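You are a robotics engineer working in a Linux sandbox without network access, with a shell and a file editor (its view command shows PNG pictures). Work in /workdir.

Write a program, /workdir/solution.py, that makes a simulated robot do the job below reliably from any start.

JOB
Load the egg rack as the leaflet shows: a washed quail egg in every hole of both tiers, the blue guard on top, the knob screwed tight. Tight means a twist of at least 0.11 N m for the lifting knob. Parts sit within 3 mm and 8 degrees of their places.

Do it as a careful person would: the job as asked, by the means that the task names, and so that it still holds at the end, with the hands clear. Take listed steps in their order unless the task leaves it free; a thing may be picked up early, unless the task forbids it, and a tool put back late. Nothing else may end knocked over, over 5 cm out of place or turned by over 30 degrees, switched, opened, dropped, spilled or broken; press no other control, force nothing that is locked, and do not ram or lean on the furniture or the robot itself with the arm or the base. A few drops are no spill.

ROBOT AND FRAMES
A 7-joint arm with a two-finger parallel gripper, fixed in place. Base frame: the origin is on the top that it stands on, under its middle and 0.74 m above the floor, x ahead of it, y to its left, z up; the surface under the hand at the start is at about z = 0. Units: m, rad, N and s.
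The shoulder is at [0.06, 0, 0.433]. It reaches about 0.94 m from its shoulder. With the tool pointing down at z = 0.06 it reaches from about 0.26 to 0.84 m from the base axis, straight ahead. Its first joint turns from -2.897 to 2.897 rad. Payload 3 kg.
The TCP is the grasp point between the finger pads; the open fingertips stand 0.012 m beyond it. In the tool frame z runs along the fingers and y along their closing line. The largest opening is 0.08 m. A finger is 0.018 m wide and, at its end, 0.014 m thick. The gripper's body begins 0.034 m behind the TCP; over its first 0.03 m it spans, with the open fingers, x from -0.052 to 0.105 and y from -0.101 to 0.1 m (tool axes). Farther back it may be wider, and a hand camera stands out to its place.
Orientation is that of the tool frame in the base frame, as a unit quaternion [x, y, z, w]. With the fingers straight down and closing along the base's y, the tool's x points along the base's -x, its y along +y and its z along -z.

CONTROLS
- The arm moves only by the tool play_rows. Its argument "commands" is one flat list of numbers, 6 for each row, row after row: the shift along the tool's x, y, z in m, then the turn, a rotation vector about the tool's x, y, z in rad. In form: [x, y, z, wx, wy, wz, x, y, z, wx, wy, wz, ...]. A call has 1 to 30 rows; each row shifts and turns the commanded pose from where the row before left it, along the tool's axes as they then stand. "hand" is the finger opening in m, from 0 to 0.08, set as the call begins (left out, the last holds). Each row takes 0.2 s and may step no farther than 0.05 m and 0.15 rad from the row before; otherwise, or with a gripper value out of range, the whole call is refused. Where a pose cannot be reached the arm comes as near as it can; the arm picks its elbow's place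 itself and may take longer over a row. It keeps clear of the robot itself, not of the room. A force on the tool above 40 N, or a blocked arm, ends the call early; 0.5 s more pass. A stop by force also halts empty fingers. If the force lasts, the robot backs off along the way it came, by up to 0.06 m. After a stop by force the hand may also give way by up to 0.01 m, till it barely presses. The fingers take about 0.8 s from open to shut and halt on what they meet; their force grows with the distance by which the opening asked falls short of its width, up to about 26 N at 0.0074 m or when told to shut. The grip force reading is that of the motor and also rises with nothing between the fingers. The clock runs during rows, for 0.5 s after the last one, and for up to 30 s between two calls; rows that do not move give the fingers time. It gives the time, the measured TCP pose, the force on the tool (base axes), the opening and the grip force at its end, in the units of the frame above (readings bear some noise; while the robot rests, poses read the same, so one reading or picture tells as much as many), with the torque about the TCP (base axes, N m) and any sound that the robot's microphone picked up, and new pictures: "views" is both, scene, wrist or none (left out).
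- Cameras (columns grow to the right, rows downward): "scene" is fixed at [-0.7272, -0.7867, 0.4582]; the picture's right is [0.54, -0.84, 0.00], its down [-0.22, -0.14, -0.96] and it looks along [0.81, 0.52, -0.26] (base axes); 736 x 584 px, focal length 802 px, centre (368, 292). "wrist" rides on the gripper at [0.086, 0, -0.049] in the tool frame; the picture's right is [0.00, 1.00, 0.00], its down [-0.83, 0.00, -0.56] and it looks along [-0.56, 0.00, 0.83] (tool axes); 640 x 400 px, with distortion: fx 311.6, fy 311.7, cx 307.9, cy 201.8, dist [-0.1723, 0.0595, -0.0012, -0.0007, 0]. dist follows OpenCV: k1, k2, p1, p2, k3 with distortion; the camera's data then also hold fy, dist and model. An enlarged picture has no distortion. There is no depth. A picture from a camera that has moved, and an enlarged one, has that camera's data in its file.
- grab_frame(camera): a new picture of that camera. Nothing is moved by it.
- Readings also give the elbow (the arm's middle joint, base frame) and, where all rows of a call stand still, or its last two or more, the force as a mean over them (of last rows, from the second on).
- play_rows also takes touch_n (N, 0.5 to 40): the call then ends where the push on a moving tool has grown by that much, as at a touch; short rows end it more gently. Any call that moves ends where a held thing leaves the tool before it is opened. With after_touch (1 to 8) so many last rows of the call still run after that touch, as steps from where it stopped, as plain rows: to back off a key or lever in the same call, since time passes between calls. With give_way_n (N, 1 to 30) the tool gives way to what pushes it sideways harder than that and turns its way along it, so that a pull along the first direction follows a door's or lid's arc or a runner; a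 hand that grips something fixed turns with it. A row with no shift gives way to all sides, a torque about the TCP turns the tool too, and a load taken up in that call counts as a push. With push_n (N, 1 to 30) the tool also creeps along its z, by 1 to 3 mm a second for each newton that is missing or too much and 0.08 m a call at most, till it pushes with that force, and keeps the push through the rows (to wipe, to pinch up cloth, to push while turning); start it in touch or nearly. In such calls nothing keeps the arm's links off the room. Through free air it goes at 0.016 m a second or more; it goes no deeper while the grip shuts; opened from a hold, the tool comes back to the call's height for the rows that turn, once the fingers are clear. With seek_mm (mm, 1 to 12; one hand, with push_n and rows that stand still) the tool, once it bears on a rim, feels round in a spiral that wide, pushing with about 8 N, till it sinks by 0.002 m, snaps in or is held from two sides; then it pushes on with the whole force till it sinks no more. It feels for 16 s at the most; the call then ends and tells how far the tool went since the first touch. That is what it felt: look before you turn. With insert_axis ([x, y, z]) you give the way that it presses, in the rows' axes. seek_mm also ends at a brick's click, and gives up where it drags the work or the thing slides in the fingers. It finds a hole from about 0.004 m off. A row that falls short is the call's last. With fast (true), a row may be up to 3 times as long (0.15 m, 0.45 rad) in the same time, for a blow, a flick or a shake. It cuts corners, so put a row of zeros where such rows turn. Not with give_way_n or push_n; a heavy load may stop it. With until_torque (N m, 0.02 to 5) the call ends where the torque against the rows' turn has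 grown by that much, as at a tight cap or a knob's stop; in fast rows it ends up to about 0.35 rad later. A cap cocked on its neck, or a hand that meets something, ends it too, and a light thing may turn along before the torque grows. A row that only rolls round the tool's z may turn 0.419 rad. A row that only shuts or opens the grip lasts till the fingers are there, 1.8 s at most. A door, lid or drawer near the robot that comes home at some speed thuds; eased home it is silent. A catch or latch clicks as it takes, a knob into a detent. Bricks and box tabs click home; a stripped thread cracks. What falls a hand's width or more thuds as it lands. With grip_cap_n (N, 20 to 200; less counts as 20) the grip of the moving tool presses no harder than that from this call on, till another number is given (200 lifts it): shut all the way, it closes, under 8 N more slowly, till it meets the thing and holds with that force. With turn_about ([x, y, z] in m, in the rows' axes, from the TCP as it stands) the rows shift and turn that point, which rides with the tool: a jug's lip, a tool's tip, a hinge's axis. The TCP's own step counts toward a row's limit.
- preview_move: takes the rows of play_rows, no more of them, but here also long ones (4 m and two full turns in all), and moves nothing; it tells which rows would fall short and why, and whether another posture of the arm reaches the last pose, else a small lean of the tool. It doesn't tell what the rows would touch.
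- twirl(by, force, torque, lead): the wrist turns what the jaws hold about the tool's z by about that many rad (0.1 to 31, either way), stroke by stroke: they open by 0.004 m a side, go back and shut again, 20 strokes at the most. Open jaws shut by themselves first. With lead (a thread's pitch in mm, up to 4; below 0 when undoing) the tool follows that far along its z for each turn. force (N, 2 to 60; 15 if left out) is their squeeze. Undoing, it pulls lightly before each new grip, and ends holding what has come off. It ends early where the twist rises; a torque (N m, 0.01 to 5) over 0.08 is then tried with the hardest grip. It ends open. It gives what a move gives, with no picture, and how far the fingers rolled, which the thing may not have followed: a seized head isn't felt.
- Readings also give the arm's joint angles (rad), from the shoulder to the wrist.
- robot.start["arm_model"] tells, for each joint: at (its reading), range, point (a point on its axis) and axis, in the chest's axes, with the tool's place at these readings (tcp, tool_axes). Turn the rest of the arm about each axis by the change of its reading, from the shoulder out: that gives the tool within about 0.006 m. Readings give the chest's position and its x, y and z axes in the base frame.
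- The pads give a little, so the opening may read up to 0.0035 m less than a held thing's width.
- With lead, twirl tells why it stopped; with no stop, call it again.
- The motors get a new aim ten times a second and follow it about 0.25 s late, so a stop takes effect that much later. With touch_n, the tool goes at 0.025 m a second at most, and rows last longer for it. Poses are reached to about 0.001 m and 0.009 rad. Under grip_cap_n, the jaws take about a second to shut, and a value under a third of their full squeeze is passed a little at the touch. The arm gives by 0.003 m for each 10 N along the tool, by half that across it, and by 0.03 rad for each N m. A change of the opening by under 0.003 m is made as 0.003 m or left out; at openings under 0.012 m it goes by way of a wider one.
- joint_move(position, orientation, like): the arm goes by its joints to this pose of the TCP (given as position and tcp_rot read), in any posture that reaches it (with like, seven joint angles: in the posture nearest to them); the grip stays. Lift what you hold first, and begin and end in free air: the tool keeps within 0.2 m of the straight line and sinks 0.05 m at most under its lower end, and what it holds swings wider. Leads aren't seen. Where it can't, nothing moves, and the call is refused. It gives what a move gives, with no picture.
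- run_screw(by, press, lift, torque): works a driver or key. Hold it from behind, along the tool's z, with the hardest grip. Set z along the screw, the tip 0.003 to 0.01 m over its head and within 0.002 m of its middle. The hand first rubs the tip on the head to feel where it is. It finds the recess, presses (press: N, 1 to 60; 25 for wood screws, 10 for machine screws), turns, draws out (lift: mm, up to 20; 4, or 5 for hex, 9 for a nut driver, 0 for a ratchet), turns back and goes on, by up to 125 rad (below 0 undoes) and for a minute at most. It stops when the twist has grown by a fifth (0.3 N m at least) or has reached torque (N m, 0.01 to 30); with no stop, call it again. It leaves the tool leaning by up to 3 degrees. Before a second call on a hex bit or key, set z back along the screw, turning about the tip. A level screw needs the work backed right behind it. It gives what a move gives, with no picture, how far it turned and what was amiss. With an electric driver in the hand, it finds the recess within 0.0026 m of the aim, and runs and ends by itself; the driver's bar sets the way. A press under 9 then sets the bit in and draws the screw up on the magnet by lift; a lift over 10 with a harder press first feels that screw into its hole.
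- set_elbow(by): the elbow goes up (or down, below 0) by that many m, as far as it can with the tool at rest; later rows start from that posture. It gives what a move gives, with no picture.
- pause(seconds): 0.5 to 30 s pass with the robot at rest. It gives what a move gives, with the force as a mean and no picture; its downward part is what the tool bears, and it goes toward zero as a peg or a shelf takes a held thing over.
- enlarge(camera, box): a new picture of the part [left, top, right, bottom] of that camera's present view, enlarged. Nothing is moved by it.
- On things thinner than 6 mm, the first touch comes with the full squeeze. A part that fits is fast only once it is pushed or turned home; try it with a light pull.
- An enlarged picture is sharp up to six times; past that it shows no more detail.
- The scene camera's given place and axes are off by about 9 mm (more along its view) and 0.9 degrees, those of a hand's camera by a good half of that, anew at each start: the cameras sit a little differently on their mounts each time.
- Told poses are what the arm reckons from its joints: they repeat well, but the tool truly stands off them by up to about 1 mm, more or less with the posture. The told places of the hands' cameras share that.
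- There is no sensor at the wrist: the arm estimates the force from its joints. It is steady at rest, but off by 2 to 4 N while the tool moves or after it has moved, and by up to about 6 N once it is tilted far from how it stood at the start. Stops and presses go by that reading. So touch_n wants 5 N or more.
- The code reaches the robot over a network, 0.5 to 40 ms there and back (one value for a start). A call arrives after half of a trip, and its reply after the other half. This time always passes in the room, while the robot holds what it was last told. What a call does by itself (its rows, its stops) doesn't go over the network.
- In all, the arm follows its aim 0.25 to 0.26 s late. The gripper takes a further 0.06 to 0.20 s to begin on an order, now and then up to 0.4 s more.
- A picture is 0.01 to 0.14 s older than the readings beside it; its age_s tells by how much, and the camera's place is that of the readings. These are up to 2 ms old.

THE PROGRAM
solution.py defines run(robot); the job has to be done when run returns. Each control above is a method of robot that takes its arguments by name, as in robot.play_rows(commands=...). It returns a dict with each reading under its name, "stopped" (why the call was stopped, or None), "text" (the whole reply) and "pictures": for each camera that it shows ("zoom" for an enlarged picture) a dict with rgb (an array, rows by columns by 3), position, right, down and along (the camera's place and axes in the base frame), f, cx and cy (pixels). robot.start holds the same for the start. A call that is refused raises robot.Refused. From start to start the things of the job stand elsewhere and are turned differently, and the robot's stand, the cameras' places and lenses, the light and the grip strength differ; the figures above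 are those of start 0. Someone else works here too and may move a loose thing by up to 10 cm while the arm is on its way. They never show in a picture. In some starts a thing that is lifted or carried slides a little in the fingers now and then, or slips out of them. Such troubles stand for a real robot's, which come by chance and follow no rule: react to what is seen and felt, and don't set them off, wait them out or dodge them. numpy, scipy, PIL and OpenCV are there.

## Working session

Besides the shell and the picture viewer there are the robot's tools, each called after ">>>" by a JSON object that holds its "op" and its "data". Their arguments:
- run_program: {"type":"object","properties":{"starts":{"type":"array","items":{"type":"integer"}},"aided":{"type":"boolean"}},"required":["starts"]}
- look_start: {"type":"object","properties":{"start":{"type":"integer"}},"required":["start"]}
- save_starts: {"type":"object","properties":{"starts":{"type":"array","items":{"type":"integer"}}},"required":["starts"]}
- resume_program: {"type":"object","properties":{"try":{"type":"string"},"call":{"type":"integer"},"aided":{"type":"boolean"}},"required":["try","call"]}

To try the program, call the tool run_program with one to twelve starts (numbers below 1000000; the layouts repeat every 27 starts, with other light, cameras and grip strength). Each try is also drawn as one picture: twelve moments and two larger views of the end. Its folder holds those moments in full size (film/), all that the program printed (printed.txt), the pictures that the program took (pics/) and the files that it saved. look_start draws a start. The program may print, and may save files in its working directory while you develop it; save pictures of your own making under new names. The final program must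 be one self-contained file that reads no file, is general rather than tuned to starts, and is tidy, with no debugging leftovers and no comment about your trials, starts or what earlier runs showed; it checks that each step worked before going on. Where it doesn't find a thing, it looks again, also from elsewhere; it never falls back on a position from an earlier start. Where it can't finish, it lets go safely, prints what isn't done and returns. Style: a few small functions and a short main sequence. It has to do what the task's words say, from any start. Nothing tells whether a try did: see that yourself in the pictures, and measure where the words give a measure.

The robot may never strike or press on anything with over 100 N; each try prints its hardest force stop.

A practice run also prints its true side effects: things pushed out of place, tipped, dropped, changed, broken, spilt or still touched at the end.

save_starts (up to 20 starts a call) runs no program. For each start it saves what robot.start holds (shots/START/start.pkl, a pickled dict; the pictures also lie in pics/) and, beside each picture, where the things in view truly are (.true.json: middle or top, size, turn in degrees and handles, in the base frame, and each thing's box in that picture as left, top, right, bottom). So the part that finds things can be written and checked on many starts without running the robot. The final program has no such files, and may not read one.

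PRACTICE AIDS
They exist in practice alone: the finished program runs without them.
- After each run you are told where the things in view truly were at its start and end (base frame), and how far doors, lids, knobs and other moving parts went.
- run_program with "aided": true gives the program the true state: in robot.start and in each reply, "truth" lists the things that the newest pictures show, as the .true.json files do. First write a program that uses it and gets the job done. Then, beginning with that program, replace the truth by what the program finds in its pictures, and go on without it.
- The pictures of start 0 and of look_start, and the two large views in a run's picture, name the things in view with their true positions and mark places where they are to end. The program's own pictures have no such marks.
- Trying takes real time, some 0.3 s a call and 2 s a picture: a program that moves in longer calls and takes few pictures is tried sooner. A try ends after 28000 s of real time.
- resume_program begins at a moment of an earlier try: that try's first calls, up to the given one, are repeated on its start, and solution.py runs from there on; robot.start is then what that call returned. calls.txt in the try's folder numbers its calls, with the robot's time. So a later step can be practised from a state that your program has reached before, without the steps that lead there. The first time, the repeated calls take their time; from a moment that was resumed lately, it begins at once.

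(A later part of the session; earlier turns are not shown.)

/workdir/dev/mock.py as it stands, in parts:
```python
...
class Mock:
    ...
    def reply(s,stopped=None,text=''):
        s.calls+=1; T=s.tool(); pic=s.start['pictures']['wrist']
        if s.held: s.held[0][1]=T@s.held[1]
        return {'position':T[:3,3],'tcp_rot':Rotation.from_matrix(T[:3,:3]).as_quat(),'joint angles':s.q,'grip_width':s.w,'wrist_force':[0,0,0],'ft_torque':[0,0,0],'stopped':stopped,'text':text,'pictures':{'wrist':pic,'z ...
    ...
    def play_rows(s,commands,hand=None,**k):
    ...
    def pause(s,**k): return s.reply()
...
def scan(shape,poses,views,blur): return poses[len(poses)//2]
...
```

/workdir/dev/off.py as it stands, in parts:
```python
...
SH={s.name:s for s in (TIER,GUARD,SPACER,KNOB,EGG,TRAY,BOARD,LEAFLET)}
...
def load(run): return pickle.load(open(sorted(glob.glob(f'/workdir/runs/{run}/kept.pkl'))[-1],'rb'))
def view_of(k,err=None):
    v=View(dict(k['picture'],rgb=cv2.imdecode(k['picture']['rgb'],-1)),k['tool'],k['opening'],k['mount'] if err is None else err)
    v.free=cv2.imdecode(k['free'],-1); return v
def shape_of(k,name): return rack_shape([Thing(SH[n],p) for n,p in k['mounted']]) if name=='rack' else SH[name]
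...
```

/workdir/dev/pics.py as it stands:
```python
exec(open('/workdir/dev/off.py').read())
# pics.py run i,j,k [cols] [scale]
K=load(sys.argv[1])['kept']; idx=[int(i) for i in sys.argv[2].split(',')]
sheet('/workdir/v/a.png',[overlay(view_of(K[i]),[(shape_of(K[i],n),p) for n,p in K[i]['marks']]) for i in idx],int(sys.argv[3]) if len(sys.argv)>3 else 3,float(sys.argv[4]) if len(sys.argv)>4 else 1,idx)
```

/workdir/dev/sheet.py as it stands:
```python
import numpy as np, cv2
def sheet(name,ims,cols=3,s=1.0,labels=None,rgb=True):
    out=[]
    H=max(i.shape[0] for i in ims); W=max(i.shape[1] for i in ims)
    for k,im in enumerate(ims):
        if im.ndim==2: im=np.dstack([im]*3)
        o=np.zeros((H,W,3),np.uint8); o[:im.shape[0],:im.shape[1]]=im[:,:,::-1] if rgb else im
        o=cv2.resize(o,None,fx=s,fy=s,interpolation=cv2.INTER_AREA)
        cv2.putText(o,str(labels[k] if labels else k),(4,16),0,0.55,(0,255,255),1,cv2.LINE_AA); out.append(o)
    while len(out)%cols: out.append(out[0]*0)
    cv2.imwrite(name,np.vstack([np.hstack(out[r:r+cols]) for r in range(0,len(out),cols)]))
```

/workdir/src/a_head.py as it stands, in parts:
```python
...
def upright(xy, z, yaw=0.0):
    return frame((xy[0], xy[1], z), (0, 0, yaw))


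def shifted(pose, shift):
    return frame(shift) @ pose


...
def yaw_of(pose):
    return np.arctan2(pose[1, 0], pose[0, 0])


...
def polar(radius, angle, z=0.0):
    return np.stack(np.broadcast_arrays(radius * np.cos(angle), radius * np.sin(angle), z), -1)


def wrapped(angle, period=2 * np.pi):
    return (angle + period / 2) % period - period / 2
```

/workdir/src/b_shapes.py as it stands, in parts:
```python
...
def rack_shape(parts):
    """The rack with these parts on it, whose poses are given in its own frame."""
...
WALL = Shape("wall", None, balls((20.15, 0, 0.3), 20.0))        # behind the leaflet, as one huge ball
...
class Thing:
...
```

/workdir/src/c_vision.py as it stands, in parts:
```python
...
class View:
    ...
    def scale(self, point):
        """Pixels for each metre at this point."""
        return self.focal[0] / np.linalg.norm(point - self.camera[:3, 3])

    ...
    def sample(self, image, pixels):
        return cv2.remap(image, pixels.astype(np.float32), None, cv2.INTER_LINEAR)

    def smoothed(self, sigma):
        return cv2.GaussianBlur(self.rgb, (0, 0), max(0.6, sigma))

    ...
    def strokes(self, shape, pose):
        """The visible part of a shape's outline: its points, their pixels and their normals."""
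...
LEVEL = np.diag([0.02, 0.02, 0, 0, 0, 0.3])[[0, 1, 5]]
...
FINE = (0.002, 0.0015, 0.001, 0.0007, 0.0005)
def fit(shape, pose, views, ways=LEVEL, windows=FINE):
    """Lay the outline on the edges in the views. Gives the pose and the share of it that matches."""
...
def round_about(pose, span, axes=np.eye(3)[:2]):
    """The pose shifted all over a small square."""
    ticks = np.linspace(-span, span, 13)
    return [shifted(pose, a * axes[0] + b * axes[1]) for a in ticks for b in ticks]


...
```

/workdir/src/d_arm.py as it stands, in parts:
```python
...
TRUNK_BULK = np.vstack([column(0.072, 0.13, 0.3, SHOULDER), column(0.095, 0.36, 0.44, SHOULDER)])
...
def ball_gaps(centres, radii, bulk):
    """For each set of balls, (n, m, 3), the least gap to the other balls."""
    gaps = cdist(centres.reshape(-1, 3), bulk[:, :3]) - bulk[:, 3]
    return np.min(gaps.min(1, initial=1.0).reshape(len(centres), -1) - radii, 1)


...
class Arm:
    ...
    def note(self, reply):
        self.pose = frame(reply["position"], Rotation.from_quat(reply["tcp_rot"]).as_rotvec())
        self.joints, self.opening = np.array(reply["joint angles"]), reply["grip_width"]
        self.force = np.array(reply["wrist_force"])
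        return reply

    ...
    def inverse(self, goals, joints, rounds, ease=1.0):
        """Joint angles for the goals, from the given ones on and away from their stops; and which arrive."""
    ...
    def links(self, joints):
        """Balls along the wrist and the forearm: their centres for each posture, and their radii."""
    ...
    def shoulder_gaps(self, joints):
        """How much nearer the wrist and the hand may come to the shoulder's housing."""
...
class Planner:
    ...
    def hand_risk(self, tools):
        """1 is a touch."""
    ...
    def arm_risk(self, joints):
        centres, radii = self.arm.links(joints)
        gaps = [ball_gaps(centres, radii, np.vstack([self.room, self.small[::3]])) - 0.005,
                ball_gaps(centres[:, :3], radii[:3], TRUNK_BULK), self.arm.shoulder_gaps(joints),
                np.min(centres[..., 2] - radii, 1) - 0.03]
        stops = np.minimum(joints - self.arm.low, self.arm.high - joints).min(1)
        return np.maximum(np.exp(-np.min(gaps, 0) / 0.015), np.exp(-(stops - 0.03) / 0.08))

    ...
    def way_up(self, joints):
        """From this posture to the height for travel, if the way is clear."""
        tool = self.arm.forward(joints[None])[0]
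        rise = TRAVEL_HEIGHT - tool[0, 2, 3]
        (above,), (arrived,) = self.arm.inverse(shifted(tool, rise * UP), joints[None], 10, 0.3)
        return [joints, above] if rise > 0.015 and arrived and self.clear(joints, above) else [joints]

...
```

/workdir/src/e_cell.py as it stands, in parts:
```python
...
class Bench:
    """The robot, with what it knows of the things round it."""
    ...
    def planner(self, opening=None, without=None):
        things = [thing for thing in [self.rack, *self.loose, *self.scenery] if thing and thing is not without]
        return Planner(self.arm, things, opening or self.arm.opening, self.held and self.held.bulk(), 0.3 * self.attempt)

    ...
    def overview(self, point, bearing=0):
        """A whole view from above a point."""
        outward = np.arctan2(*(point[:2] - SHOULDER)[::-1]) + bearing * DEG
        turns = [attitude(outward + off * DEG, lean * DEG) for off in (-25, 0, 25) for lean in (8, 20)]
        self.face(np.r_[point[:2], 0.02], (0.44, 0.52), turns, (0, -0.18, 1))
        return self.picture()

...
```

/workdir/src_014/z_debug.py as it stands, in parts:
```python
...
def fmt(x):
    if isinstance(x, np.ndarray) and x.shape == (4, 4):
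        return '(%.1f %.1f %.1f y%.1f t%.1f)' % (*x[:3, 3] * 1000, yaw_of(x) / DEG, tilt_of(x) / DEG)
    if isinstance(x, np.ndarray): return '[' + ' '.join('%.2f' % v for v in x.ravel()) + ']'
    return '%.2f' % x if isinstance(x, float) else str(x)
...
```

```bash
cd /workdir; sed -n '566,573p' runs/018_start22/calls.txt | cut -c1-250; for d in runs/01[4-8]*; do echo -n "$d: "; awk '/grasp knob/{f=1} f&&/lowered/{printf "%s %s %s | ", $3,$4,$5}' $d/log.txt; echo; done; grep -B6 'spacer does not' runs/01[4-8]*/log.txt | grep -E 'lowered|held|sight' | cut -c1-200
cp solution.py dev/solution_keep.py
cat > solution.py <<'E'
import numpy as np
def run(robot):
    print(robot.start['position'], robot.start['wrist_force'])
    r=robot.play_rows(commands=[0.0]*6*5, push_n=8, seek_mm=2)
    print(r['text'])
    r=robot.pause(seconds=0.5)
    print(r['position'], r['wrist_force'])
E
```

```text
566 658.5 s pause
567 658.6 s enlarge
568 659.4 s play_rows
569 660.3 s play_rows
570 661.8 s play_rows
571 662.8 s pause
572 662.8 s grab_frame
573 664.9 s play_rows
runs/014_start0: 
runs/014_start1: 
runs/014_start6: 
runs/014_start7: 
runs/015_start0: [0.14 0.54 10.73] | [-0.47 0.24 5.55] | 
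runs/015_start10: 
runs/015_start11: [-0.04 0.25 5.48] | 
runs/015_start3: [0.25 0.15 5.32] | 
runs/015_start4: [-0.60 0.54 5.41] | 
runs/015_start9: [-0.29 -0.69 5.36] | 
runs/016_start9: 
runs/017_start9: 
runs/018_start10: [-0.37 0.37 5.07] | 
runs/018_start12: [-0.47 0.12 5.24] | 
runs/018_start13: [-0.22 0.07 5.86] | 
runs/018_start15: [-0.64 0.31 5.23] | 
runs/018_start16: [-0.37 -0.41 10.52] | [-0.22 0.29 5.19] | 
runs/018_start20: [0.18 0.81 5.38] | 
runs/018_start22: [-0.02 -0.16 9.56] | [0.07 -0.25 10.44] | [-0.13 -0.08 9.55] | [-0.06 -0.11 10.47] | [-0.22 0.43 5.16] | 
runs/018_start23: [0.68 0.38 5.30] | 
runs/014_start0/log.txt-299 sight rack (374.0 -99.0 0.0 y-5.8 t0.0) match 0.83 moved 0.16 pic 60
runs/014_start0/log.txt-301 held spacer shift [0.00 0.00 0.52] turn [-0.00 0.00 -0.00] match 0.57 width 22.20 pic 61
runs/014_start0/log.txt-304   lowered [-0.47 1.13 3.03] [-0.90 -0.60 2.20] True
runs/014_start0/log.txt-314 sight rack (373.1 -99.4 0.0 y-6.3 t0.0) match 0.81 moved 1.06 pic 64
runs/014_start0/log.txt-316 held spacer shift [0.00 0.00 0.02] turn [-0.00 0.00 -0.00] match 0.64 width 22.20 pic 65
runs/014_start0/log.txt-319   lowered [0.11 -0.28 3.04] [-0.80 0.90 1.70] True
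runs/014_start0/log.txt-329 sight rack (373.4 -99.4 0.0 y-6.3 t0.0) match 0.84 moved 0.32 pic 68
runs/014_start0/log.txt-331 held spacer shift [0.00 0.00 0.07] turn [0.00 0.00 -0.00] match 0.74 width 21.70 pic 69
runs/014_start0/log.txt-334   lowered [-0.31 -0.60 3.12] [-0.90 -2.00 1.20] True
runs/014_start0/log.txt-344 sight rack (373.4 -99.4 0.0 y-6.4 t0.0) match 0.80 moved 0.04 pic 72
runs/014_start0/log.txt-346 held spacer shift [0.00 0.00 0.12] turn [-0.00 0.00 -0.00] match 0.64 width 21.50 pic 73
runs/014_start0/log.txt-349   lowered [-0.08 -0.45 3.24] [0.60 1.10 2.20] True
runs/014_start0/log.txt-359 sight rack (373.3 -99.0 0.0 y-6.2 t0.0) match 0.76 moved 0.45 pic 76
runs/014_start0/log.txt-361 held spacer shift [0.00 0.00 0.03] turn [0.00 0.00 -0.00] match 0.67 width 21.50 pic 77
runs/014_start0/log.txt-364   lowered [-0.21 -0.64 3.37] [-0.20 -1.20 1.80] True
runs/015_start0/log.txt-329 sight rack (347.9 -102.0 0.0 y-9.0 t0.0) match 0.78 moved 0.80 pic 57
runs/015_start0/log.txt-331 held spacer shift [0.22 0.08 0.07] turn [0.00 0.25 -0.00] match 0.95 width 22.00 pic 58
runs/015_start0/log.txt-336   lowered [0.57 -0.40 39.46] [1.10 0.70 0.30] True
runs/018_start20/log.txt-287 sight rack (341.6 145.4 0.0 y21.5 t0.0) match 0.75 moved 0.70 pic 52
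runs/018_start20/log.txt-289 held spacer shift [0.13 0.16 -0.42] turn [0.00 0.27 -0.00] match 0.91 width 21.60 pic 53
runs/018_start20/log.txt-292   lowered [-0.26 -0.25 31.87] [1.30 0.10 0.00] Trueawk: fatal: cannot open file `runs/016_start9/log.txt' for reading: No such file or directory
awk: fatal: cannot open file `runs/017_start9/log.txt' for reading: No such file or directory
```

>>> {"op": "resume_program", "data": {"try": "018_start22", "call": 570}}

```text
start 22: the program ran to its end; ended at 672 s after 2 calls; force stops 0; side effects: er knob is still touched; picture: runs/019_start22/film.png
truly, at the start (base frame, m): egg rack foot middle [0.351, 0.077, 0.067], turned -65.0 degrees; egg tier middle [0.256, -0.115, 0.027], turned -90.0 degrees; washed quail egg middle [0.214, 0.378, 0.03], turned -90.0 degrees; washed quail egg middle [0.214, 0.326, 0.03], turned 0.0 degrees; washed quail egg middle [0.214, 0.274, 0.03], turned 90.0 degrees; washed quail egg middle [0.214, 0.222, 0.03], turned 180.0 degrees; washed quail egg middle [0.266, 0.378, 0.03], turned -90.0 degrees; washed quail egg middle [0.266, 0.326, 0.03], turned 0.0 degrees; egg tier middle [0.256, -0.275, 0.027], turned -90.0 degrees; washed quail egg middle [0.266, 0.274, 0.03], turned 90.0 degrees; washed quail egg middle [0.266, 0.222, 0.03], turned 180.0 degrees; washed quail egg middle [0.318, 0.378, 0.03], turned -90.0 degrees; washed quail egg middle [0.318, 0.326, 0.03], turned 0.0 degrees; washed quail egg middle [0.318, 0.274, 0.03], turned 90.0 degrees; washed quail egg middle [0.318, 0.222, 0.03], turned 180.0 degrees; orange spacer middle [0.357, -0.339, 0.018], turned -9.0 degrees
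truly, at the end (base frame, m): egg rack foot middle [0.375, 0.079, 0.067], turned -64.0 degrees; egg tier middle [0.375, 0.079, 0.041], turned 56.0 degrees; washed quail egg middle [0.355, 0.12, 0.036], turned 21.0 degrees; washed quail egg middle [0.421, 0.075, 0.085], turned 87.0 degrees; washed quail egg middle [0.329, 0.082, 0.036], turned -6.0 degrees; egg tier middle [0.375, 0.078, 0.09], turned -124.0 degrees; washed quail egg middle [0.4, 0.117, 0.035], turned 48.0 degrees; washed quail egg middle [0.329, 0.081, 0.085], turned -91.0 degrees; washed quail egg middle [0.395, 0.037, 0.085], turned -33.0 degrees; washed quail egg middle [0.355, 0.12, 0.085], turned 108.0 degrees; washed quail egg middle [0.401, 0.116, 0.085], turned -125.0 degrees; blue egg guard middle [0.375, 0.078, 0.114], turned -65.0 degrees; lifting knob middle [0.375, 0.079, 0.143], turned -61.0 degrees; egg rack leaflet middle [0.592, -0.026, 0.133], turned -88.0 degrees; green egg board middle [0.27, 0.298, 0.016], turned -90.0 degrees; tier board middle [0.321, -0.195, 0.016], turned -90.0 degrees
[0.3763, 0.0773, 0.1591] [-1.2, -1.9, 2.9]
time: 670.8
position: [0.3747, 0.0784, 0.1541]
tcp_rot: [0.866, 0.501, 0.0, -0.004]
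wrist_force: [-3.8, 0.0, 3.9]
mean force: [-0.45, -0.57, 10.6]
ft_torque: [-0.09, -0.15, -0.12]
grip_width: 0.0326
gripper_force: 38.1
joint angles: [1.696, 0.466, -1.138, 2.805, 1.3, 0.445, 1.424]
elbow: [0.113, 0.1809, 0.7]
joints allow a turn about the tool's z of: [0.698, -6.283]
the tool went since the first touch: [-0.0005, 0.0009, 0.0]
chest position: [-0.0002, -0.0, 0.4331]
chest axes: [[1.0, 0.0, 0.0], [0.0, 1.0, 0.0], [0.0, 0.0, 1.0]]
stopped in row 5: it sank and bears again, or is held from two sides; the commanded pose is now the measured one
[0.3747, 0.0783, 0.1541] [-4.5, 0.9, 3.7]
```

```bash
cd /workdir; cp dev/solution_keep.py solution.py; cat > dev/tilt2.py <<'E'
exec(open('/workdir/dev/off.py').read())
import os,itertools
for d in sorted(glob.glob('/workdir/runs/'+sys.argv[1])):
    K=pickle.load(open(d+'/kept.pkl','rb'))['kept']; seen={}
    for i,k in enumerate(K):
        T=k['truth'] or []
        if isinstance(T,dict): T=T['things']
        foot=[t for t in T if 'foot' in t['name']]
        if foot: F=np.array(foot[0]['centre'][:2]); Y=foot[0].get('yaw',foot[0].get('turn'))
        for t in T:
            if 'quail' in t['name'] and 'F' in globals() and np.linalg.norm(t['centre'][:2]-F)<0.06 and t['centre'][2]<0.095:
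                a=np.degrees(np.arctan2(*(t['centre'][:2]-F)[::-1]))-Y
                key=[q for q in seen if q[0]==(t['centre'][2]>0.06) and abs(wrapped(q[1]-a,360))<20] or [(t['centre'][2]>0.06,round(a))]
                seen.setdefault(key[0],[]).append((k['call'],t['tilt']))
    print(os.path.basename(d),' '.join('%s[%s]'%('U' if q[0] else 'L',' '.join('%d@%d'%(g,next(r)[0]) for g,r in itertools.groupby(v,key=lambda x:x[1]))) for q,v in seen.items() if max(x[1] for x in v)>=int(sys.argv[2])))
E
python3 dev/tilt2.py '018*' 5; python3 dev/tilt2.py '015*' 5; grep -n "^34[0-9]\|^49[0-9]\|^36[0-9]" runs/018_start22/log.txt | grep -E 'speckles|placed' | head; cat dev/mock.py | head -80
```

```text
018_start10 
018_start12 U[6@326 4@353]
018_start13 U[3@393 5@493]
018_start15 L[5@202 4@259 2@585] U[5@425]
018_start16 L[8@167 2@194 3@557] U[4@369 5@557]
018_start20 
018_start22 U[5@395 7@651]
018_start23 U[2@354 3@380 5@552] U[6@380 2@407 3@432 4@552]
015_start0 L[6@206] U[6@417 1@449 0@479 1@537]
015_start10 
015_start11 U[4@374 5@541] U[3@399 4@428 5@541]
015_start3 L[6@179 1@210 3@585] U[5@399 6@585] U[5@427 6@485]
015_start4 U[6@459 7@565]
015_start9 
181:341 placed egg [0.72 -0.35 0.00] 0.94 pic 62
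182:341   speckles 0.85 (329.6 83.4 68.1 y81.4 t6.5)
186:349   speckles 0.78 (328.6 82.0 68.1 y79.4 t5.3)
194:369 placed egg [0.39 -0.16 0.00] 0.86 pic 67
195:369   speckles 0.80 (329.3 81.5 68.0 y88.0 t3.0)
257:495 placed egg [-0.21 -0.47 0.00] 0.73 pic 87
258:495   speckles 0.82 (420.6 74.2 68.1 y-32.4 t5.0)
# mock.py RUN... : control flow and planning on a kinematic robot, vision stubbed by the run's logged stock
exec(open('/workdir/dev/off.py').read())
import re,os
VERB=os.environ.get('V')
def log(*a):
    s=' '.join(map(fmt,a))
    if VERB or a[0] in('TROUBLE','!','  route','room') : print('   ',s)
    if a[0]=='grasp' and len(a)>4: OUT.append('%s%.1f/%d'%(a[1][0],a[2],round(a[8])))
def keep(*a): pass
class Mock:
    class Refused(Exception): pass
    def __init__(s,run):
        s.start=load(run)['start']; s.m=Arm(Fake(s.start)); s.q=s.m.joints; s.w=0.08; s.held=None; s.calls=0; s.things=[]; seen={}
        for l in open(f'/workdir/runs/{run}/log.txt'):
            g=re.match(r' *(\d+) +(scenery|stock|search) ([a-z ]+?) (?:[\d.]+ )?\((\S+) (\S+) (\S+) y(\S+)',l)
            if not g: continue
            p=upright((float(g[4])/1e3,float(g[5])/1e3),float(g[6])/1e3,float(g[7])*DEG)
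            if g[2]=='scenery' or g[3]=='rack' and 'rack' not in seen: seen[g[3]]=p
            if g[2]=='stock' and len(s.things)<17: s.things.append([g[3],p])
        s.things+=[[k,v] for k,v in seen.items()]
    def tool(s): return s.m.forward(s.q[None])[0][0]
    def reply(s,stopped=None,text=''):
        s.calls+=1; T=s.tool(); pic=s.start['pictures']['wrist']
        if s.held: s.held[0][1]=T@s.held[1]
        return {'position':T[:3,3],'tcp_rot':Rotation.from_matrix(T[:3,:3]).as_quat(),'joint angles':s.q,'grip_width':s.w,'wrist_force':[0,0,0],'ft_torque':[0,0,0],'stopped':stopped,'text':text,'pictures':{'wrist':pic,'zoom':pic}}
    def follow(s,commands):
        T,q,ok=s.tool(),s.q,True
        for r in np.reshape(commands,(-1,6)):
            T=T@frame(r[:3],r[3:]); j,a=s.m.inverse(T[None],q[None],7,0.2); q=j[0]; ok=ok and a[0]
        return q,ok
    def play_rows(s,commands,hand=None,**k):
        if hand==0:
            near=[t for t in s.things if t[0] in('egg','tier','guard','spacer','knob') and np.linalg.norm(apply(t[1],SH[t[0]].height*.7*UP)-s.tool()[:3,3])<0.02]
            near=near or [t for t in s.things if t[0]=='rack' and np.linalg.norm(apply(t[1],0.055*UP)-s.tool()[:3,3])<0.02]
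            s.w=(0.01 if near[0][0]=='rack' else SH[near[0][0]].width-0.001) if near else 0
            if near: s.held=(near[0],inv(s.tool())@near[0][1])
        elif hand is not None: s.w=hand; s.held=None
        s.q,ok=s.follow(commands)
        if not ok: log('!','row falls short')
        return s.reply()
    def preview_move(s,commands): return s.reply(text='' if s.follow(commands)[1] else 'would fall short')
    def joint_move(s,position,orientation,like): s.q=np.array(like); return s.reply()
    def pause(s,**k): return s.reply()
    enlarge=grab_frame=pause
    def twirl(s,**k):
        s.q=s.m.inverse(upright(s.tool()[:2,3],0.142,0)[None]@frame(-s.tool()[:3,3])@s.tool(),s.q[None],8,0)[0][0]; s.w=0.042; s.reply(); s.held=None
        return dict(s.reply(stopped='the torque asked for',text=''),**{'fingers rolled':36})
def search(shape,views,middle,span,cell,count=1,yaws=None,taken=()):
    out=[p.copy() for n,p in R.things if n==shape.name and abs(p[:2,3]-middle[:2]).max()<=span and abs(p[2,3]-shape.rest)<0.006 and all(np.linalg.norm(p[:2,3]-xy)>r for xy,r in taken)]
    return sorted(out,key=lambda p:np.linalg.norm(p[:2,3]-middle[:2]))[:count]
def fit(shape,pose,views,ways=None,windows=None): return pose,1.0
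def scan(shape,poses,views,blur): return poses[len(poses)//2]
def follow_speckles(skin,view,pose): return pose
def speckles(*a): return (1,)
def mount_error_from(*a): return np.eye(4)
if os.path.exists('/workdir/dev/mock_extra.py'): exec(open('/workdir/dev/mock_extra.py').read())
for r in sys.argv[1:]:
    R=Mock(r); OUT=[]; t0=time.time()
    try: real_run(R)
    except Exception: print(traceback.format_exc()[-500:])
    print(r,'calls',R.calls,'%.0fs'%(time.time()-t0),' '.join(OUT),flush=True)
```

```bash
cd /workdir; awk '$1>=52 && $1<=100' runs/018_start15/log.txt | grep -v 'stock\|search egg' | cut -c1-200; python3 - <<'E'
exec(open('/workdir/dev/off.py').read())
import os
for d in sorted(glob.glob('/workdir/runs/0*')):
    if not os.path.exists(d+'/kept.pkl'): continue
    K=pickle.load(open(d+'/kept.pkl','rb'))['kept']; last=None; out=[]
    for i,k in enumerate(K):
        T=k.get('truth') or []
        if isinstance(T,dict): T=T['things']
        for t in T:
            if 'foot' in t['name']:
                p=np.array(t['centre'][:2])
                if last is not None and np.linalg.norm(p-last[0])>0.022: out.append('calls %s-%s d=%.0f tcp dist before %.0f after %.0f'%(last[1],k['call'],1000*np.linalg.norm(p-last[0]),1000*np.linalg.norm(last[2]-np.r_[last[0],0.067]),1000*np.linalg.norm(k['tool'][:3,3]-np.r_[last[0],0.067])))
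                last=(p,k['call'],k['tool'][:3,3])
    if out: print(d[14:],out)
E
```

```text
 57   search guard 0.83 (225.7 -300.1 10.0 y45.0 t0.0)
 57   search tier 0.85 (17.7 -320.1 10.0 y45.0 t0.0)
 57   search tier 0.85 (129.7 -206.1 10.0 y45.0 t0.0)
 57   search spacer 0.47 (99.5 -486.3 10.0 y0.0 t0.0)
 57   search knob 0.70 (58.3 -423.5 10.0 y0.0 t0.0)
 60   search rack 0.53 (315.5 -139.5 0.0 y0.0 t0.0)
 70   search rack 0.36 (316.0 -140.0 0.0 y0.0 t0.0)
 70 post (316.1 -140.4 0.0 y-1.3 t0.0) 0.56 pic 15,16,17
 70 room (316.1 -140.4 0.0 y-1.3 t0.0) [26.81 -22.50 0.00] 0.19 [0.89 0.56 -0.78 2.70 -0.41 0.57 -0.52]
 76 sight rack (313.5 -141.6 0.0 y-1.3 t0.0) match 0.51 moved 2.84 pic 18
 78 NOTE play_rows ["stopped in row 7: touch [320.40 -132.70 62.80]
 84   search rack 0.56 (274.0 -93.1 0.0 y-1.3 t0.0)
 84 TROUBLE can't get a view of the rack
 89   search rack 0.52 (276.5 -94.6 0.0 y-1.3 t0.0)
 97   search rack 0.60 (275.0 -94.1 0.0 y-1.3 t0.0)
 97 post (275.6 -95.1 0.0 y-8.1 t0.0) 0.67 pic 22,23
 97 room (275.6 -95.1 0.0 y-8.1 t0.0) [32.89 -11.97 0.00] 0.29 [-0.29 0.46 -0.01 2.47 -0.13 0.99 -0.05]
011_start6 ['calls 68-71 d=52 tcp dist before 157 after 113']
011_start7 ['calls 47-50 d=75 tcp dist before 405 after 119']
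014_start0 ['calls 70-80 d=35 tcp dist before 105 after 324']
015_start4 ['calls 70-80 d=40 tcp dist before 105 after 321']
018_start13 ['calls 21-27 d=51 tcp dist before 203 after 250']
018_start15 ['calls 63-66 d=60 tcp dist before 218 after 127', 'calls 102-113 d=35 tcp dist before 74 after 325']
018_start16 ['calls 71-82 d=35 tcp dist before 75 after 330']
018_start20 ['calls 74-85 d=34 tcp dist before 75 after 326']
018_start22 ['calls 69-80 d=25 tcp dist before 75 after 319']
018_start23 ['calls 57-60 d=82 tcp dist before 317 after 124']
```

```bash
cd /workdir; cat > dev/metric.py <<'E'
exec(open('/workdir/dev/off.py').read())
import os,collections
def m2(shape,pose,view,blur,k=4):
    image = view.smoothed(blur * view.scale(pose[:3, 3]))
    slopes = cv2.Sobel(image, -1, 1, 0), cv2.Sobel(image, -1, 0, 1)
    faint = k * np.median(np.sum(slopes[0] ** 2 + slopes[1] ** 2, 2))
    _, pixels, normals = view.strokes(shape, pose)
    if not len(pixels): return 0,0
    x, y = (view.sample(slope, pixels[:, None])[:, 0] for slope in slopes)
    across = np.sum((x * normals[:, :1] + y * normals[:, 1:]) ** 2, 1)
    along = np.sum((x * normals[:, 1:] - y * normals[:, :1]) ** 2, 1)
    return np.sum(across / (across+along + faint)) / (len(pixels) + 10), np.sum((across-4*along) / (across+4*along + faint/4)>0.3) / (len(pixels) + 10)
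rng=np.random.default_rng(0); R=[]
for d in sorted(glob.glob('/workdir/runs/'+sys.argv[1])):
    if not os.path.exists(d+'/kept.pkl'): continue
    K=pickle.load(open(d+'/kept.pkl','rb'))['kept']
    for i,k in enumerate(K):
        if 'dist' in k['picture'] or len(k['marks'])!=1: continue
        n,p=k['marks'][0]
        if n in('tray','leaflet','egg board'): continue
        held=k['held'] and k['held'][0]==n
        if (n=='egg' or n=='rack' and len(k['mounted'])>1) and rng.random()<0.6: continue
        v=view_of(k); sh=shape_of(k,n); name=n+('H' if held else '')+(str(min(1,len(k['mounted']))) if n=='rack' else '')
        pos=fit(sh,p,[v],LEVEL*1e-3,FINE[-1:])[1]
        R.append((name,1,d[14:],i,pos,*m2(sh,p,v,0.0003),*m2(sh,p,v,0.0005)))
        q=shifted(p,polar(0.02 if sh.period else 0.014,rng.random()*7))
        q,neg=fit(sh,scan(sh,round_about(q,0.004)[::2],[v],0.0005),[v])
        R.append((name,0,d[14:],i,neg,*m2(sh,q,v,0.0003),*m2(sh,q,v,0.0005)))
pickle.dump(R,open('/workdir/dev/metric.pkl','wb'))
for name in sorted({r[0] for r in R}):
    P=np.array([r[4:] for r in R if r[0]==name and r[1]]); N=np.array([r[4:] for r in R if r[0]==name and not r[1]])
    print(name,len(P),' | '.join('%.2f %.2f %.2f / %.2f %.2f'%(*np.percentile(P[:,j],[0,5,50]),*np.percentile(N[:,j],[50,100])) for j in range(5)))
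E
time python3 dev/metric.py '01[58]*'
```

```text
egg 145 0.61 0.68 0.84 / 0.56 0.72 | 0.66 0.72 0.79 / 0.26 0.56 | 0.59 0.69 0.80 / 0.18 0.45 | 0.56 0.69 0.78 / 0.29 0.61 | 0.49 0.65 0.78 / 0.19 0.49
eggH 62 0.53 0.74 0.90 / 0.61 0.79 | 0.64 0.69 0.74 / 0.28 0.43 | 0.60 0.66 0.75 / 0.18 0.37 | 0.58 0.63 0.72 / 0.28 0.43 | 0.56 0.62 0.73 / 0.19 0.44
guard 26 0.64 0.80 0.97 / 0.35 0.63 | 0.81 0.85 0.89 / 0.19 0.25 | 0.75 0.77 0.89 / 0.14 0.20 | 0.80 0.83 0.89 / 0.20 0.26 | 0.70 0.76 0.88 / 0.15 0.19
guardH 13 0.92 0.92 0.95 / 0.39 0.54 | 0.83 0.83 0.87 / 0.21 0.27 | 0.78 0.79 0.85 / 0.16 0.20 | 0.83 0.83 0.85 / 0.24 0.28 | 0.75 0.77 0.81 / 0.16 0.22
knob 29 0.51 0.56 0.84 / 0.53 0.92 | 0.21 0.30 0.75 / 0.20 0.77 | 0.15 0.22 0.77 / 0.18 0.72 | 0.24 0.32 0.75 / 0.23 0.75 | 0.18 0.30 0.77 / 0.19 0.74
knobH 19 0.77 0.82 0.89 / 0.60 0.70 | 0.55 0.57 0.66 / 0.20 0.28 | 0.55 0.56 0.65 / 0.16 0.31 | 0.51 0.52 0.63 / 0.20 0.28 | 0.55 0.57 0.61 / 0.14 0.36
rack0 81 0.43 0.53 0.66 / 0.42 0.63 | 0.09 0.55 0.67 / 0.19 0.41 | 0.06 0.56 0.68 / 0.16 0.36 | 0.09 0.59 0.69 / 0.21 0.42 | 0.07 0.57 0.67 / 0.18 0.37
rack1 113 0.57 0.73 0.84 / 0.44 0.59 | 0.25 0.64 0.80 / 0.21 0.35 | 0.25 0.64 0.80 / 0.15 0.32 | 0.27 0.65 0.81 / 0.22 0.37 | 0.25 0.64 0.79 / 0.16 0.32
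spacer 27 0.54 0.74 0.90 / 0.57 0.66 | 0.66 0.67 0.81 / 0.23 0.42 | 0.64 0.67 0.83 / 0.15 0.46 | 0.62 0.67 0.79 / 0.25 0.44 | 0.66 0.68 0.82 / 0.15 0.38
spacerH 15 0.91 0.92 0.98 / 0.58 0.74 | 0.78 0.78 0.79 / 0.28 0.36 | 0.72 0.73 0.78 / 0.16 0.37 | 0.77 0.77 0.79 / 0.27 0.35 | 0.72 0.73 0.78 / 0.17 0.28
tier 54 0.86 0.88 0.98 / 0.41 0.62 | 0.75 0.77 0.90 / 0.19 0.25 | 0.78 0.79 0.91 / 0.15 0.22 | 0.76 0.77 0.90 / 0.21 0.26 | 0.77 0.80 0.91 / 0.16 0.23
tierH 27 0.85 0.89 0.95 / 0.40 0.62 | 0.62 0.68 0.81 / 0.17 0.25 | 0.64 0.73 0.85 / 0.14 0.24 | 0.63 0.67 0.79 / 0.19 0.28 | 0.65 0.69 0.83 / 0.14 0.25
real	1m6.128s
user	1m5.155s
sys	0m1.108s
```

```bash
cd /workdir; python3 - <<'E'
import pickle
R=pickle.load(open('dev/metric.pkl','rb'))
for r in R:
    if r[1] and r[6]<0.56 or not r[1] and r[6]>0.42: print(r[:4],['%.2f'%x for x in r[4:]])
E
```

```text
('rack0', 1, '015_start0', 24) ['0.65', '0.57', '0.56', '0.59', '0.57']
('spacer', 0, '015_start0', 56) ['0.56', '0.41', '0.46', '0.44', '0.38']
('rack1', 1, '015_start0', 98) ['0.57', '0.25', '0.25', '0.27', '0.25']
('knobH', 1, '015_start0', 113) ['0.91', '0.59', '0.55', '0.53', '0.57']
('knob', 1, '015_start11', 85) ['0.67', '0.30', '0.27', '0.32', '0.36']
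('knob', 1, '015_start9', 85) ['0.56', '0.21', '0.15', '0.24', '0.18']
('knob', 0, '015_start9', 85) ['0.92', '0.77', '0.72', '0.75', '0.74']
('egg', 0, '018_start13', 42) ['0.61', '0.56', '0.45', '0.61', '0.49']
('rack0', 1, '018_start15', 16) ['0.54', '0.09', '0.06', '0.09', '0.07']
('rack0', 1, '018_start15', 17) ['0.43', '0.15', '0.07', '0.17', '0.13']
('rack0', 1, '018_start15', 18) ['0.50', '0.14', '0.09', '0.15', '0.11']
('egg', 0, '018_start16', 39) ['0.56', '0.43', '0.45', '0.49', '0.43']
('knob', 1, '018_start20', 94) ['0.65', '0.31', '0.26', '0.36', '0.33']
('rack0', 1, '018_start22', 15) ['0.51', '0.52', '0.55', '0.58', '0.60']
('knob', 1, '018_start22', 117) ['0.51', '0.30', '0.19', '0.32', '0.27']
```

```bash
cd /workdir; grep -n 'pic 9[5-9]\|pic 10[0-2]' runs/015_start0/log.txt | cut -c1-160; python3 dev/pics.py 015_start0 24,97,98 3 0.6
```

```text
338:584 held egg shift [-0.05 0.13 0.07] turn [-0.00 -0.00 0.00] match 0.75 width 25.30 pic 95
342:594 placed egg [-0.38 -0.64 0.00] 0.95 pic 96
346:599 sight guard (242.9 -274.7 10.0 y42.9 t0.0) match 1.00 moved 2.57 pic 97
351:608 sight rack (352.4 -91.5 0.0 y-9.3 t0.0) match 0.60 moved 11.29 pic 98
354:620 post (348.4 -101.7 0.0 y-10.2 t0.0) 0.78 pic 100,101,102
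```

View /workdir/v/a.png

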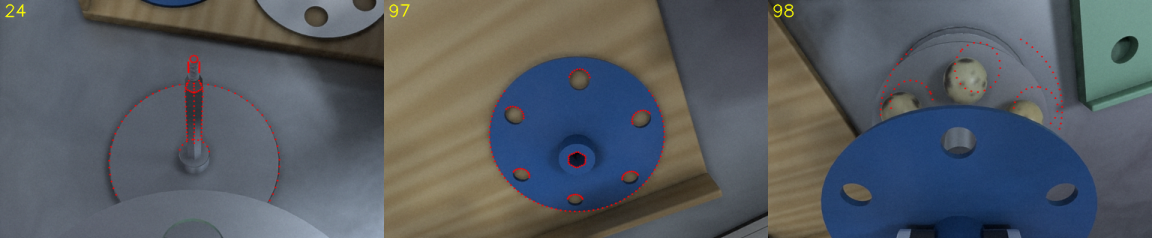

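```bash
cd /workdir; grep -l 'left the tool' runs/*/log.txt runs/*/printed.txt 2>/dev/null; grep -B8 -A3 'left the tool' runs/*/log.txt | cut -c1-220 | head -40; grep -B7 'missed the\|in the way of' runs/01*/log.txt | grep 'sight\|TROUBLE' | cut -c1-200
```

```text
runs/015_start0/log.txt
runs/015_start0/log.txt- 54   search rack 0.51 (335.5 -100.5 0.0 y0.0 t0.0)
runs/015_start0/log.txt- 64   search rack 0.65 (339.0 -102.0 0.0 y0.0 t0.0)
runs/015_start0/log.txt- 64 post (338.9 -101.3 0.0 y-5.6 t0.0) 0.71 pic 15,16,17
runs/015_start0/log.txt- 64 room [338.86 -101.34] [378.86 -101.34] 0.18 20.00 [-0.30 0.11 -0.01 2.75 -0.12 0.64 -0.10]
runs/015_start0/log.txt- 67 POSTURE [-0.30 0.02 -0.01 2.75 -0.11 0.72 -0.11] [-0.02 0.02 -0.29 2.76 -0.11 0.71 -0.12]
runs/015_start0/log.txt- 70   search rack 0.66 (337.4 -100.8 0.0 y-5.6 t0.0)
runs/015_start0/log.txt- 70 sight rack (338.8 -101.3 0.0 y-5.6 t0.0) match 0.75 moved 0.05 pic 18
runs/015_start0/log.txt- 72   gripped 10.00 [0.90 -4.30 2.40]
runs/015_start0/log.txt: 74 NOTE play_rows ['stopped in row 3: the held thing left the tool [381.00 -100.30 115.40]
runs/015_start0/log.txt- 80   search rack 0.53 (347.3 -100.8 0.0 y-5.6 t0.0)
runs/015_start0/log.txt- 89   search rack 0.65 (347.8 -100.3 0.0 y-5.6 t0.0)
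runs/015_start0/log.txt- 89 post (348.2 -101.6 0.0 y-6.3 t0.0) 0.60 pic 20,21,22
runs/015_start0/log.txt-295 sight spacer (187.5 -359.1 10.0 y0.0 t0.0) match 0.87 moved 0.44 pic 51
runs/015_start0/log.txt:301 TROUBLE the fingers missed the spacer
```

```bash
cd /workdir; awk '$1>=288 && $1<=325' runs/015_start0/log.txt | grep -v 'stock\|search egg' | cut -c1-180; python3 dev/pics.py 015_start0 51,52 2 0.7
```

```text
289 placed egg [-0.67 0.24 0.00] 0.81 pic 50
289   speckles 0.88 (394.5 -108.6 19.0 y-39.0 t3.5)
289 grasp spacer 1.38 0.69 (187.5 -358.7 10.0 y0.0 t0.0) yaw 140.00 lean 45.00 [-1.61 0.46 0.08 2.75 2.36 0.80 -0.09]
291 POSTURE [-0.94 -0.01 0.06 2.85 1.15 0.57 0.27] [-0.57 -0.01 -0.31 2.85 1.16 0.56 0.27]
295   search spacer 0.40 (188.3 -358.9 10.0 y0.0 t0.0)
295 sight spacer (187.5 -359.1 10.0 y0.0 t0.0) match 0.87 moved 0.44 pic 51
298   at grasp [-0.40 0.03 0.05] [1.40 0.90 -0.70]
299   gripped 0.00 [2.20 0.70 -1.00]
301 TROUBLE the fingers missed the spacer
315   search guard 0.77 (241.7 -272.5 10.0 y45.0 t0.0)
315   search tier 0.82 (149.7 -174.5 10.0 y45.0 t0.0)
315   search spacer 0.43 (109.5 -310.7 10.0 y0.0 t0.0)
315   search knob 0.69 (154.3 -411.9 10.0 y0.0 t0.0)
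315 grasp spacer 1.19 0.70 (109.5 -310.7 10.0 y0.0 t0.0) yaw 320.00 lean 45.00 [-0.81 0.65 -0.32 2.28 -0.14 0.97 -0.32]
319   search spacer 0.44 (109.3 -310.9 10.0 y0.0 t0.0)
319 sight spacer (108.9 -310.2 10.0 y0.0 t0.0) match 1.00 moved 0.76 pic 56
322   at grasp [0.26 -1.00 -0.25] [0.40 -2.20 1.70]
323   gripped 22.00 [1.20 -2.10 3.00]
324 place 0.57 [-0.10 0.26 -0.05 2.53 -0.38 1.10 -0.19]
```

View /workdir/v/a.png

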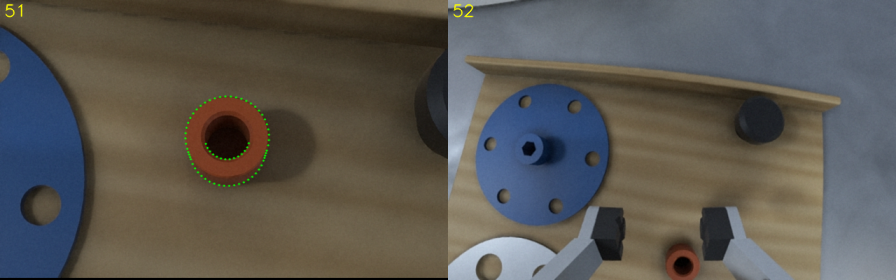

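```bash
cd /workdir; cat > /tmp/r.py <<'E'
import sys; sys.argv=['x']
exec(open('/workdir/dev/mock.py').read())
R=Mock('018_start22'); b=Bench(R); K=load('018_start22')['kept']; k=K[117]
T=dict((n,p) for n,p in R.things)
b.scenery=[Thing(SH[n],T[n]) for n in('tray','egg board','leaflet')]; b.scenery.append(Thing(WALL,upright(T['leaflet'][:2,3],0,yaw_of(T['egg board']))))
b.mounted=[Thing(SH[n],p) for n,p in k['mounted']]; b.rack=Thing(rack_shape(b.mounted),upright((.3759,.0775),0,-.1))
print(b.arm.low,b.arm.high,fmt(k['tool']))
for j7 in (b.arm.low[6],b.arm.high[6]):
    q,ok=b.arm.inverse(k['tool'][None],np.array([[0.24,-0.02,0,2.95,-0.04,0.22,j7]]),20,0); print(q,ok)
    if not ok[0]: continue
    R.q=q[0]; R.w=k['opening']; b.arm.note(R.reply()); P=b.planner()
    print(P.hand_risk(k['tool'][None]),P.arm_risk(q),P.way_up(q[0]))
    try: b.overview(b.rack.pose[:3,3]); print('ok',R.q)
    except Trouble as e: print(e)
E
python3 /tmp/r.py
```

```text
[-2.86 -1.73 -2.86  0.1  -2.86 -0.58 -3.65] [2.86 1.73 2.86 3.04 2.86 3.12 2.08] (372.2 74.3 177.8 y19.8 t0.5)
[[ 0.23  0.01  0.01  2.96  0.04  0.18 -3.29]] [ True]
[0.01] [0.54] [array([ 0.23,  0.01,  0.01,  2.96,  0.04,  0.18, -3.29]), array([ 0.24, -0.07,  0.  ,  2.97,  0.03,  0.25, -3.28])]
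ok [ 0.35 -0.32 -0.01  2.5  -0.12  1.29 -0.28]
[[ 0.31  0.01 -0.07  2.96  0.07  0.18  2.08]] [False]
```

```bash
cd /workdir; cat > solution.py <<'E'
def run(robot):
    print(robot.start['position'], robot.start['tcp_rot'], robot.start['joint angles'])
E
```

```text
(no output)
```

>>> {"op": "resume_program", "data": {"try": "018_start22", "call": 650}}

```text
start 22: the program ran to its end; ended at 907 s after 0 calls; force stops 0; side effects: none; picture: runs/020_start22/film.png
truly, at the start (base frame, m): egg rack foot middle [0.351, 0.077, 0.067], turned -65.0 degrees; egg tier middle [0.256, -0.115, 0.027], turned -90.0 degrees; washed quail egg middle [0.214, 0.378, 0.03], turned -90.0 degrees; washed quail egg middle [0.214, 0.326, 0.03], turned 0.0 degrees; washed quail egg middle [0.214, 0.274, 0.03], turned 90.0 degrees; washed quail egg middle [0.214, 0.222, 0.03], turned 180.0 degrees; washed quail egg middle [0.266, 0.378, 0.03], turned -90.0 degrees; washed quail egg middle [0.266, 0.326, 0.03], turned 0.0 degrees; egg tier middle [0.256, -0.275, 0.027], turned -90.0 degrees; washed quail egg middle [0.266, 0.274, 0.03], turned 90.0 degrees; washed quail egg middle [0.266, 0.222, 0.03], turned 180.0 degrees; washed quail egg middle [0.318, 0.378, 0.03], turned -90.0 degrees; washed quail egg middle [0.318, 0.326, 0.03], turned 0.0 degrees; washed quail egg middle [0.318, 0.274, 0.03], turned 90.0 degrees; washed quail egg middle [0.318, 0.222, 0.03], turned 180.0 degrees; orange spacer middle [0.357, -0.339, 0.018], turned -9.0 degrees
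truly, at the end (base frame, m): egg rack foot middle [0.367, 0.072, 0.067], turned -128.0 degrees; egg tier middle [0.367, 0.072, 0.041], turned -9.0 degrees; washed quail egg middle [0.322, 0.08, 0.036], turned 59.0 degrees; washed quail egg middle [0.396, 0.108, 0.036], turned -44.0 degrees; washed quail egg middle [0.322, 0.08, 0.085], turned -124.0 degrees; washed quail egg middle [0.383, 0.029, 0.084], turned 25.0 degrees; washed quail egg middle [0.351, 0.115, 0.036], turned -70.0 degrees; egg tier middle [0.367, 0.072, 0.089], turned 171.0 degrees; washed quail egg middle [0.351, 0.115, 0.084], turned -155.0 degrees; washed quail egg middle [0.396, 0.108, 0.085], turned 40.0 degrees; washed quail egg middle [0.412, 0.065, 0.084], turned 167.0 degrees; blue egg guard middle [0.367, 0.072, 0.114], turned -130.0 degrees; lifting knob middle [0.367, 0.072, 0.137], turned 64.0 degrees; egg rack leaflet middle [0.592, -0.026, 0.133], turned -88.0 degrees; green egg board middle [0.27, 0.298, 0.016], turned -90.0 degrees; tier board middle [0.321, -0.195, 0.016], turned -90.0 degrees
[0.3721, 0.0744, 0.178] [0.985, 0.172, -0.002, -0.004] [2.054, 1.068, -1.421, 2.819, 1.539, 1.058, 2.077]
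```

```bash
cd /workdir; cp dev/solution_keep.py solution.py; cat >> /tmp/r.py <<'E'
q=np.array([[2.054, 1.068, -1.421, 2.819, 1.539, 1.058, 2.077]])
R.q=q[0]; R.w=k['opening']; b.arm.note(R.reply()); P=b.planner()
print(fmt(b.arm.pose),P.hand_risk(k['tool'][None]),P.arm_risk(q),P.way_up(q[0]))
c,r=b.arm.links(q); print(ball_gaps(c,r,P.room),ball_gaps(c[:,:3],r[:3],TRUNK_BULK),b.arm.shoulder_gaps(q))
try: b.overview(b.rack.pose[:3,3]); print('ok',R.q)
except Trouble as e: print(e)
E
python3 /tmp/r.py | tail -4
```

```text
[[ 0.31  0.01 -0.07  2.96  0.07  0.18  2.08]] [False]
(371.8 74.1 177.7 y19.9 t0.5) [0.01] [1.46] [array([ 2.05,  1.07, -1.42,  2.82,  1.54,  1.06,  2.08])]
[0.06] [0.13] [0.06]
there is no clear way for the arm
```

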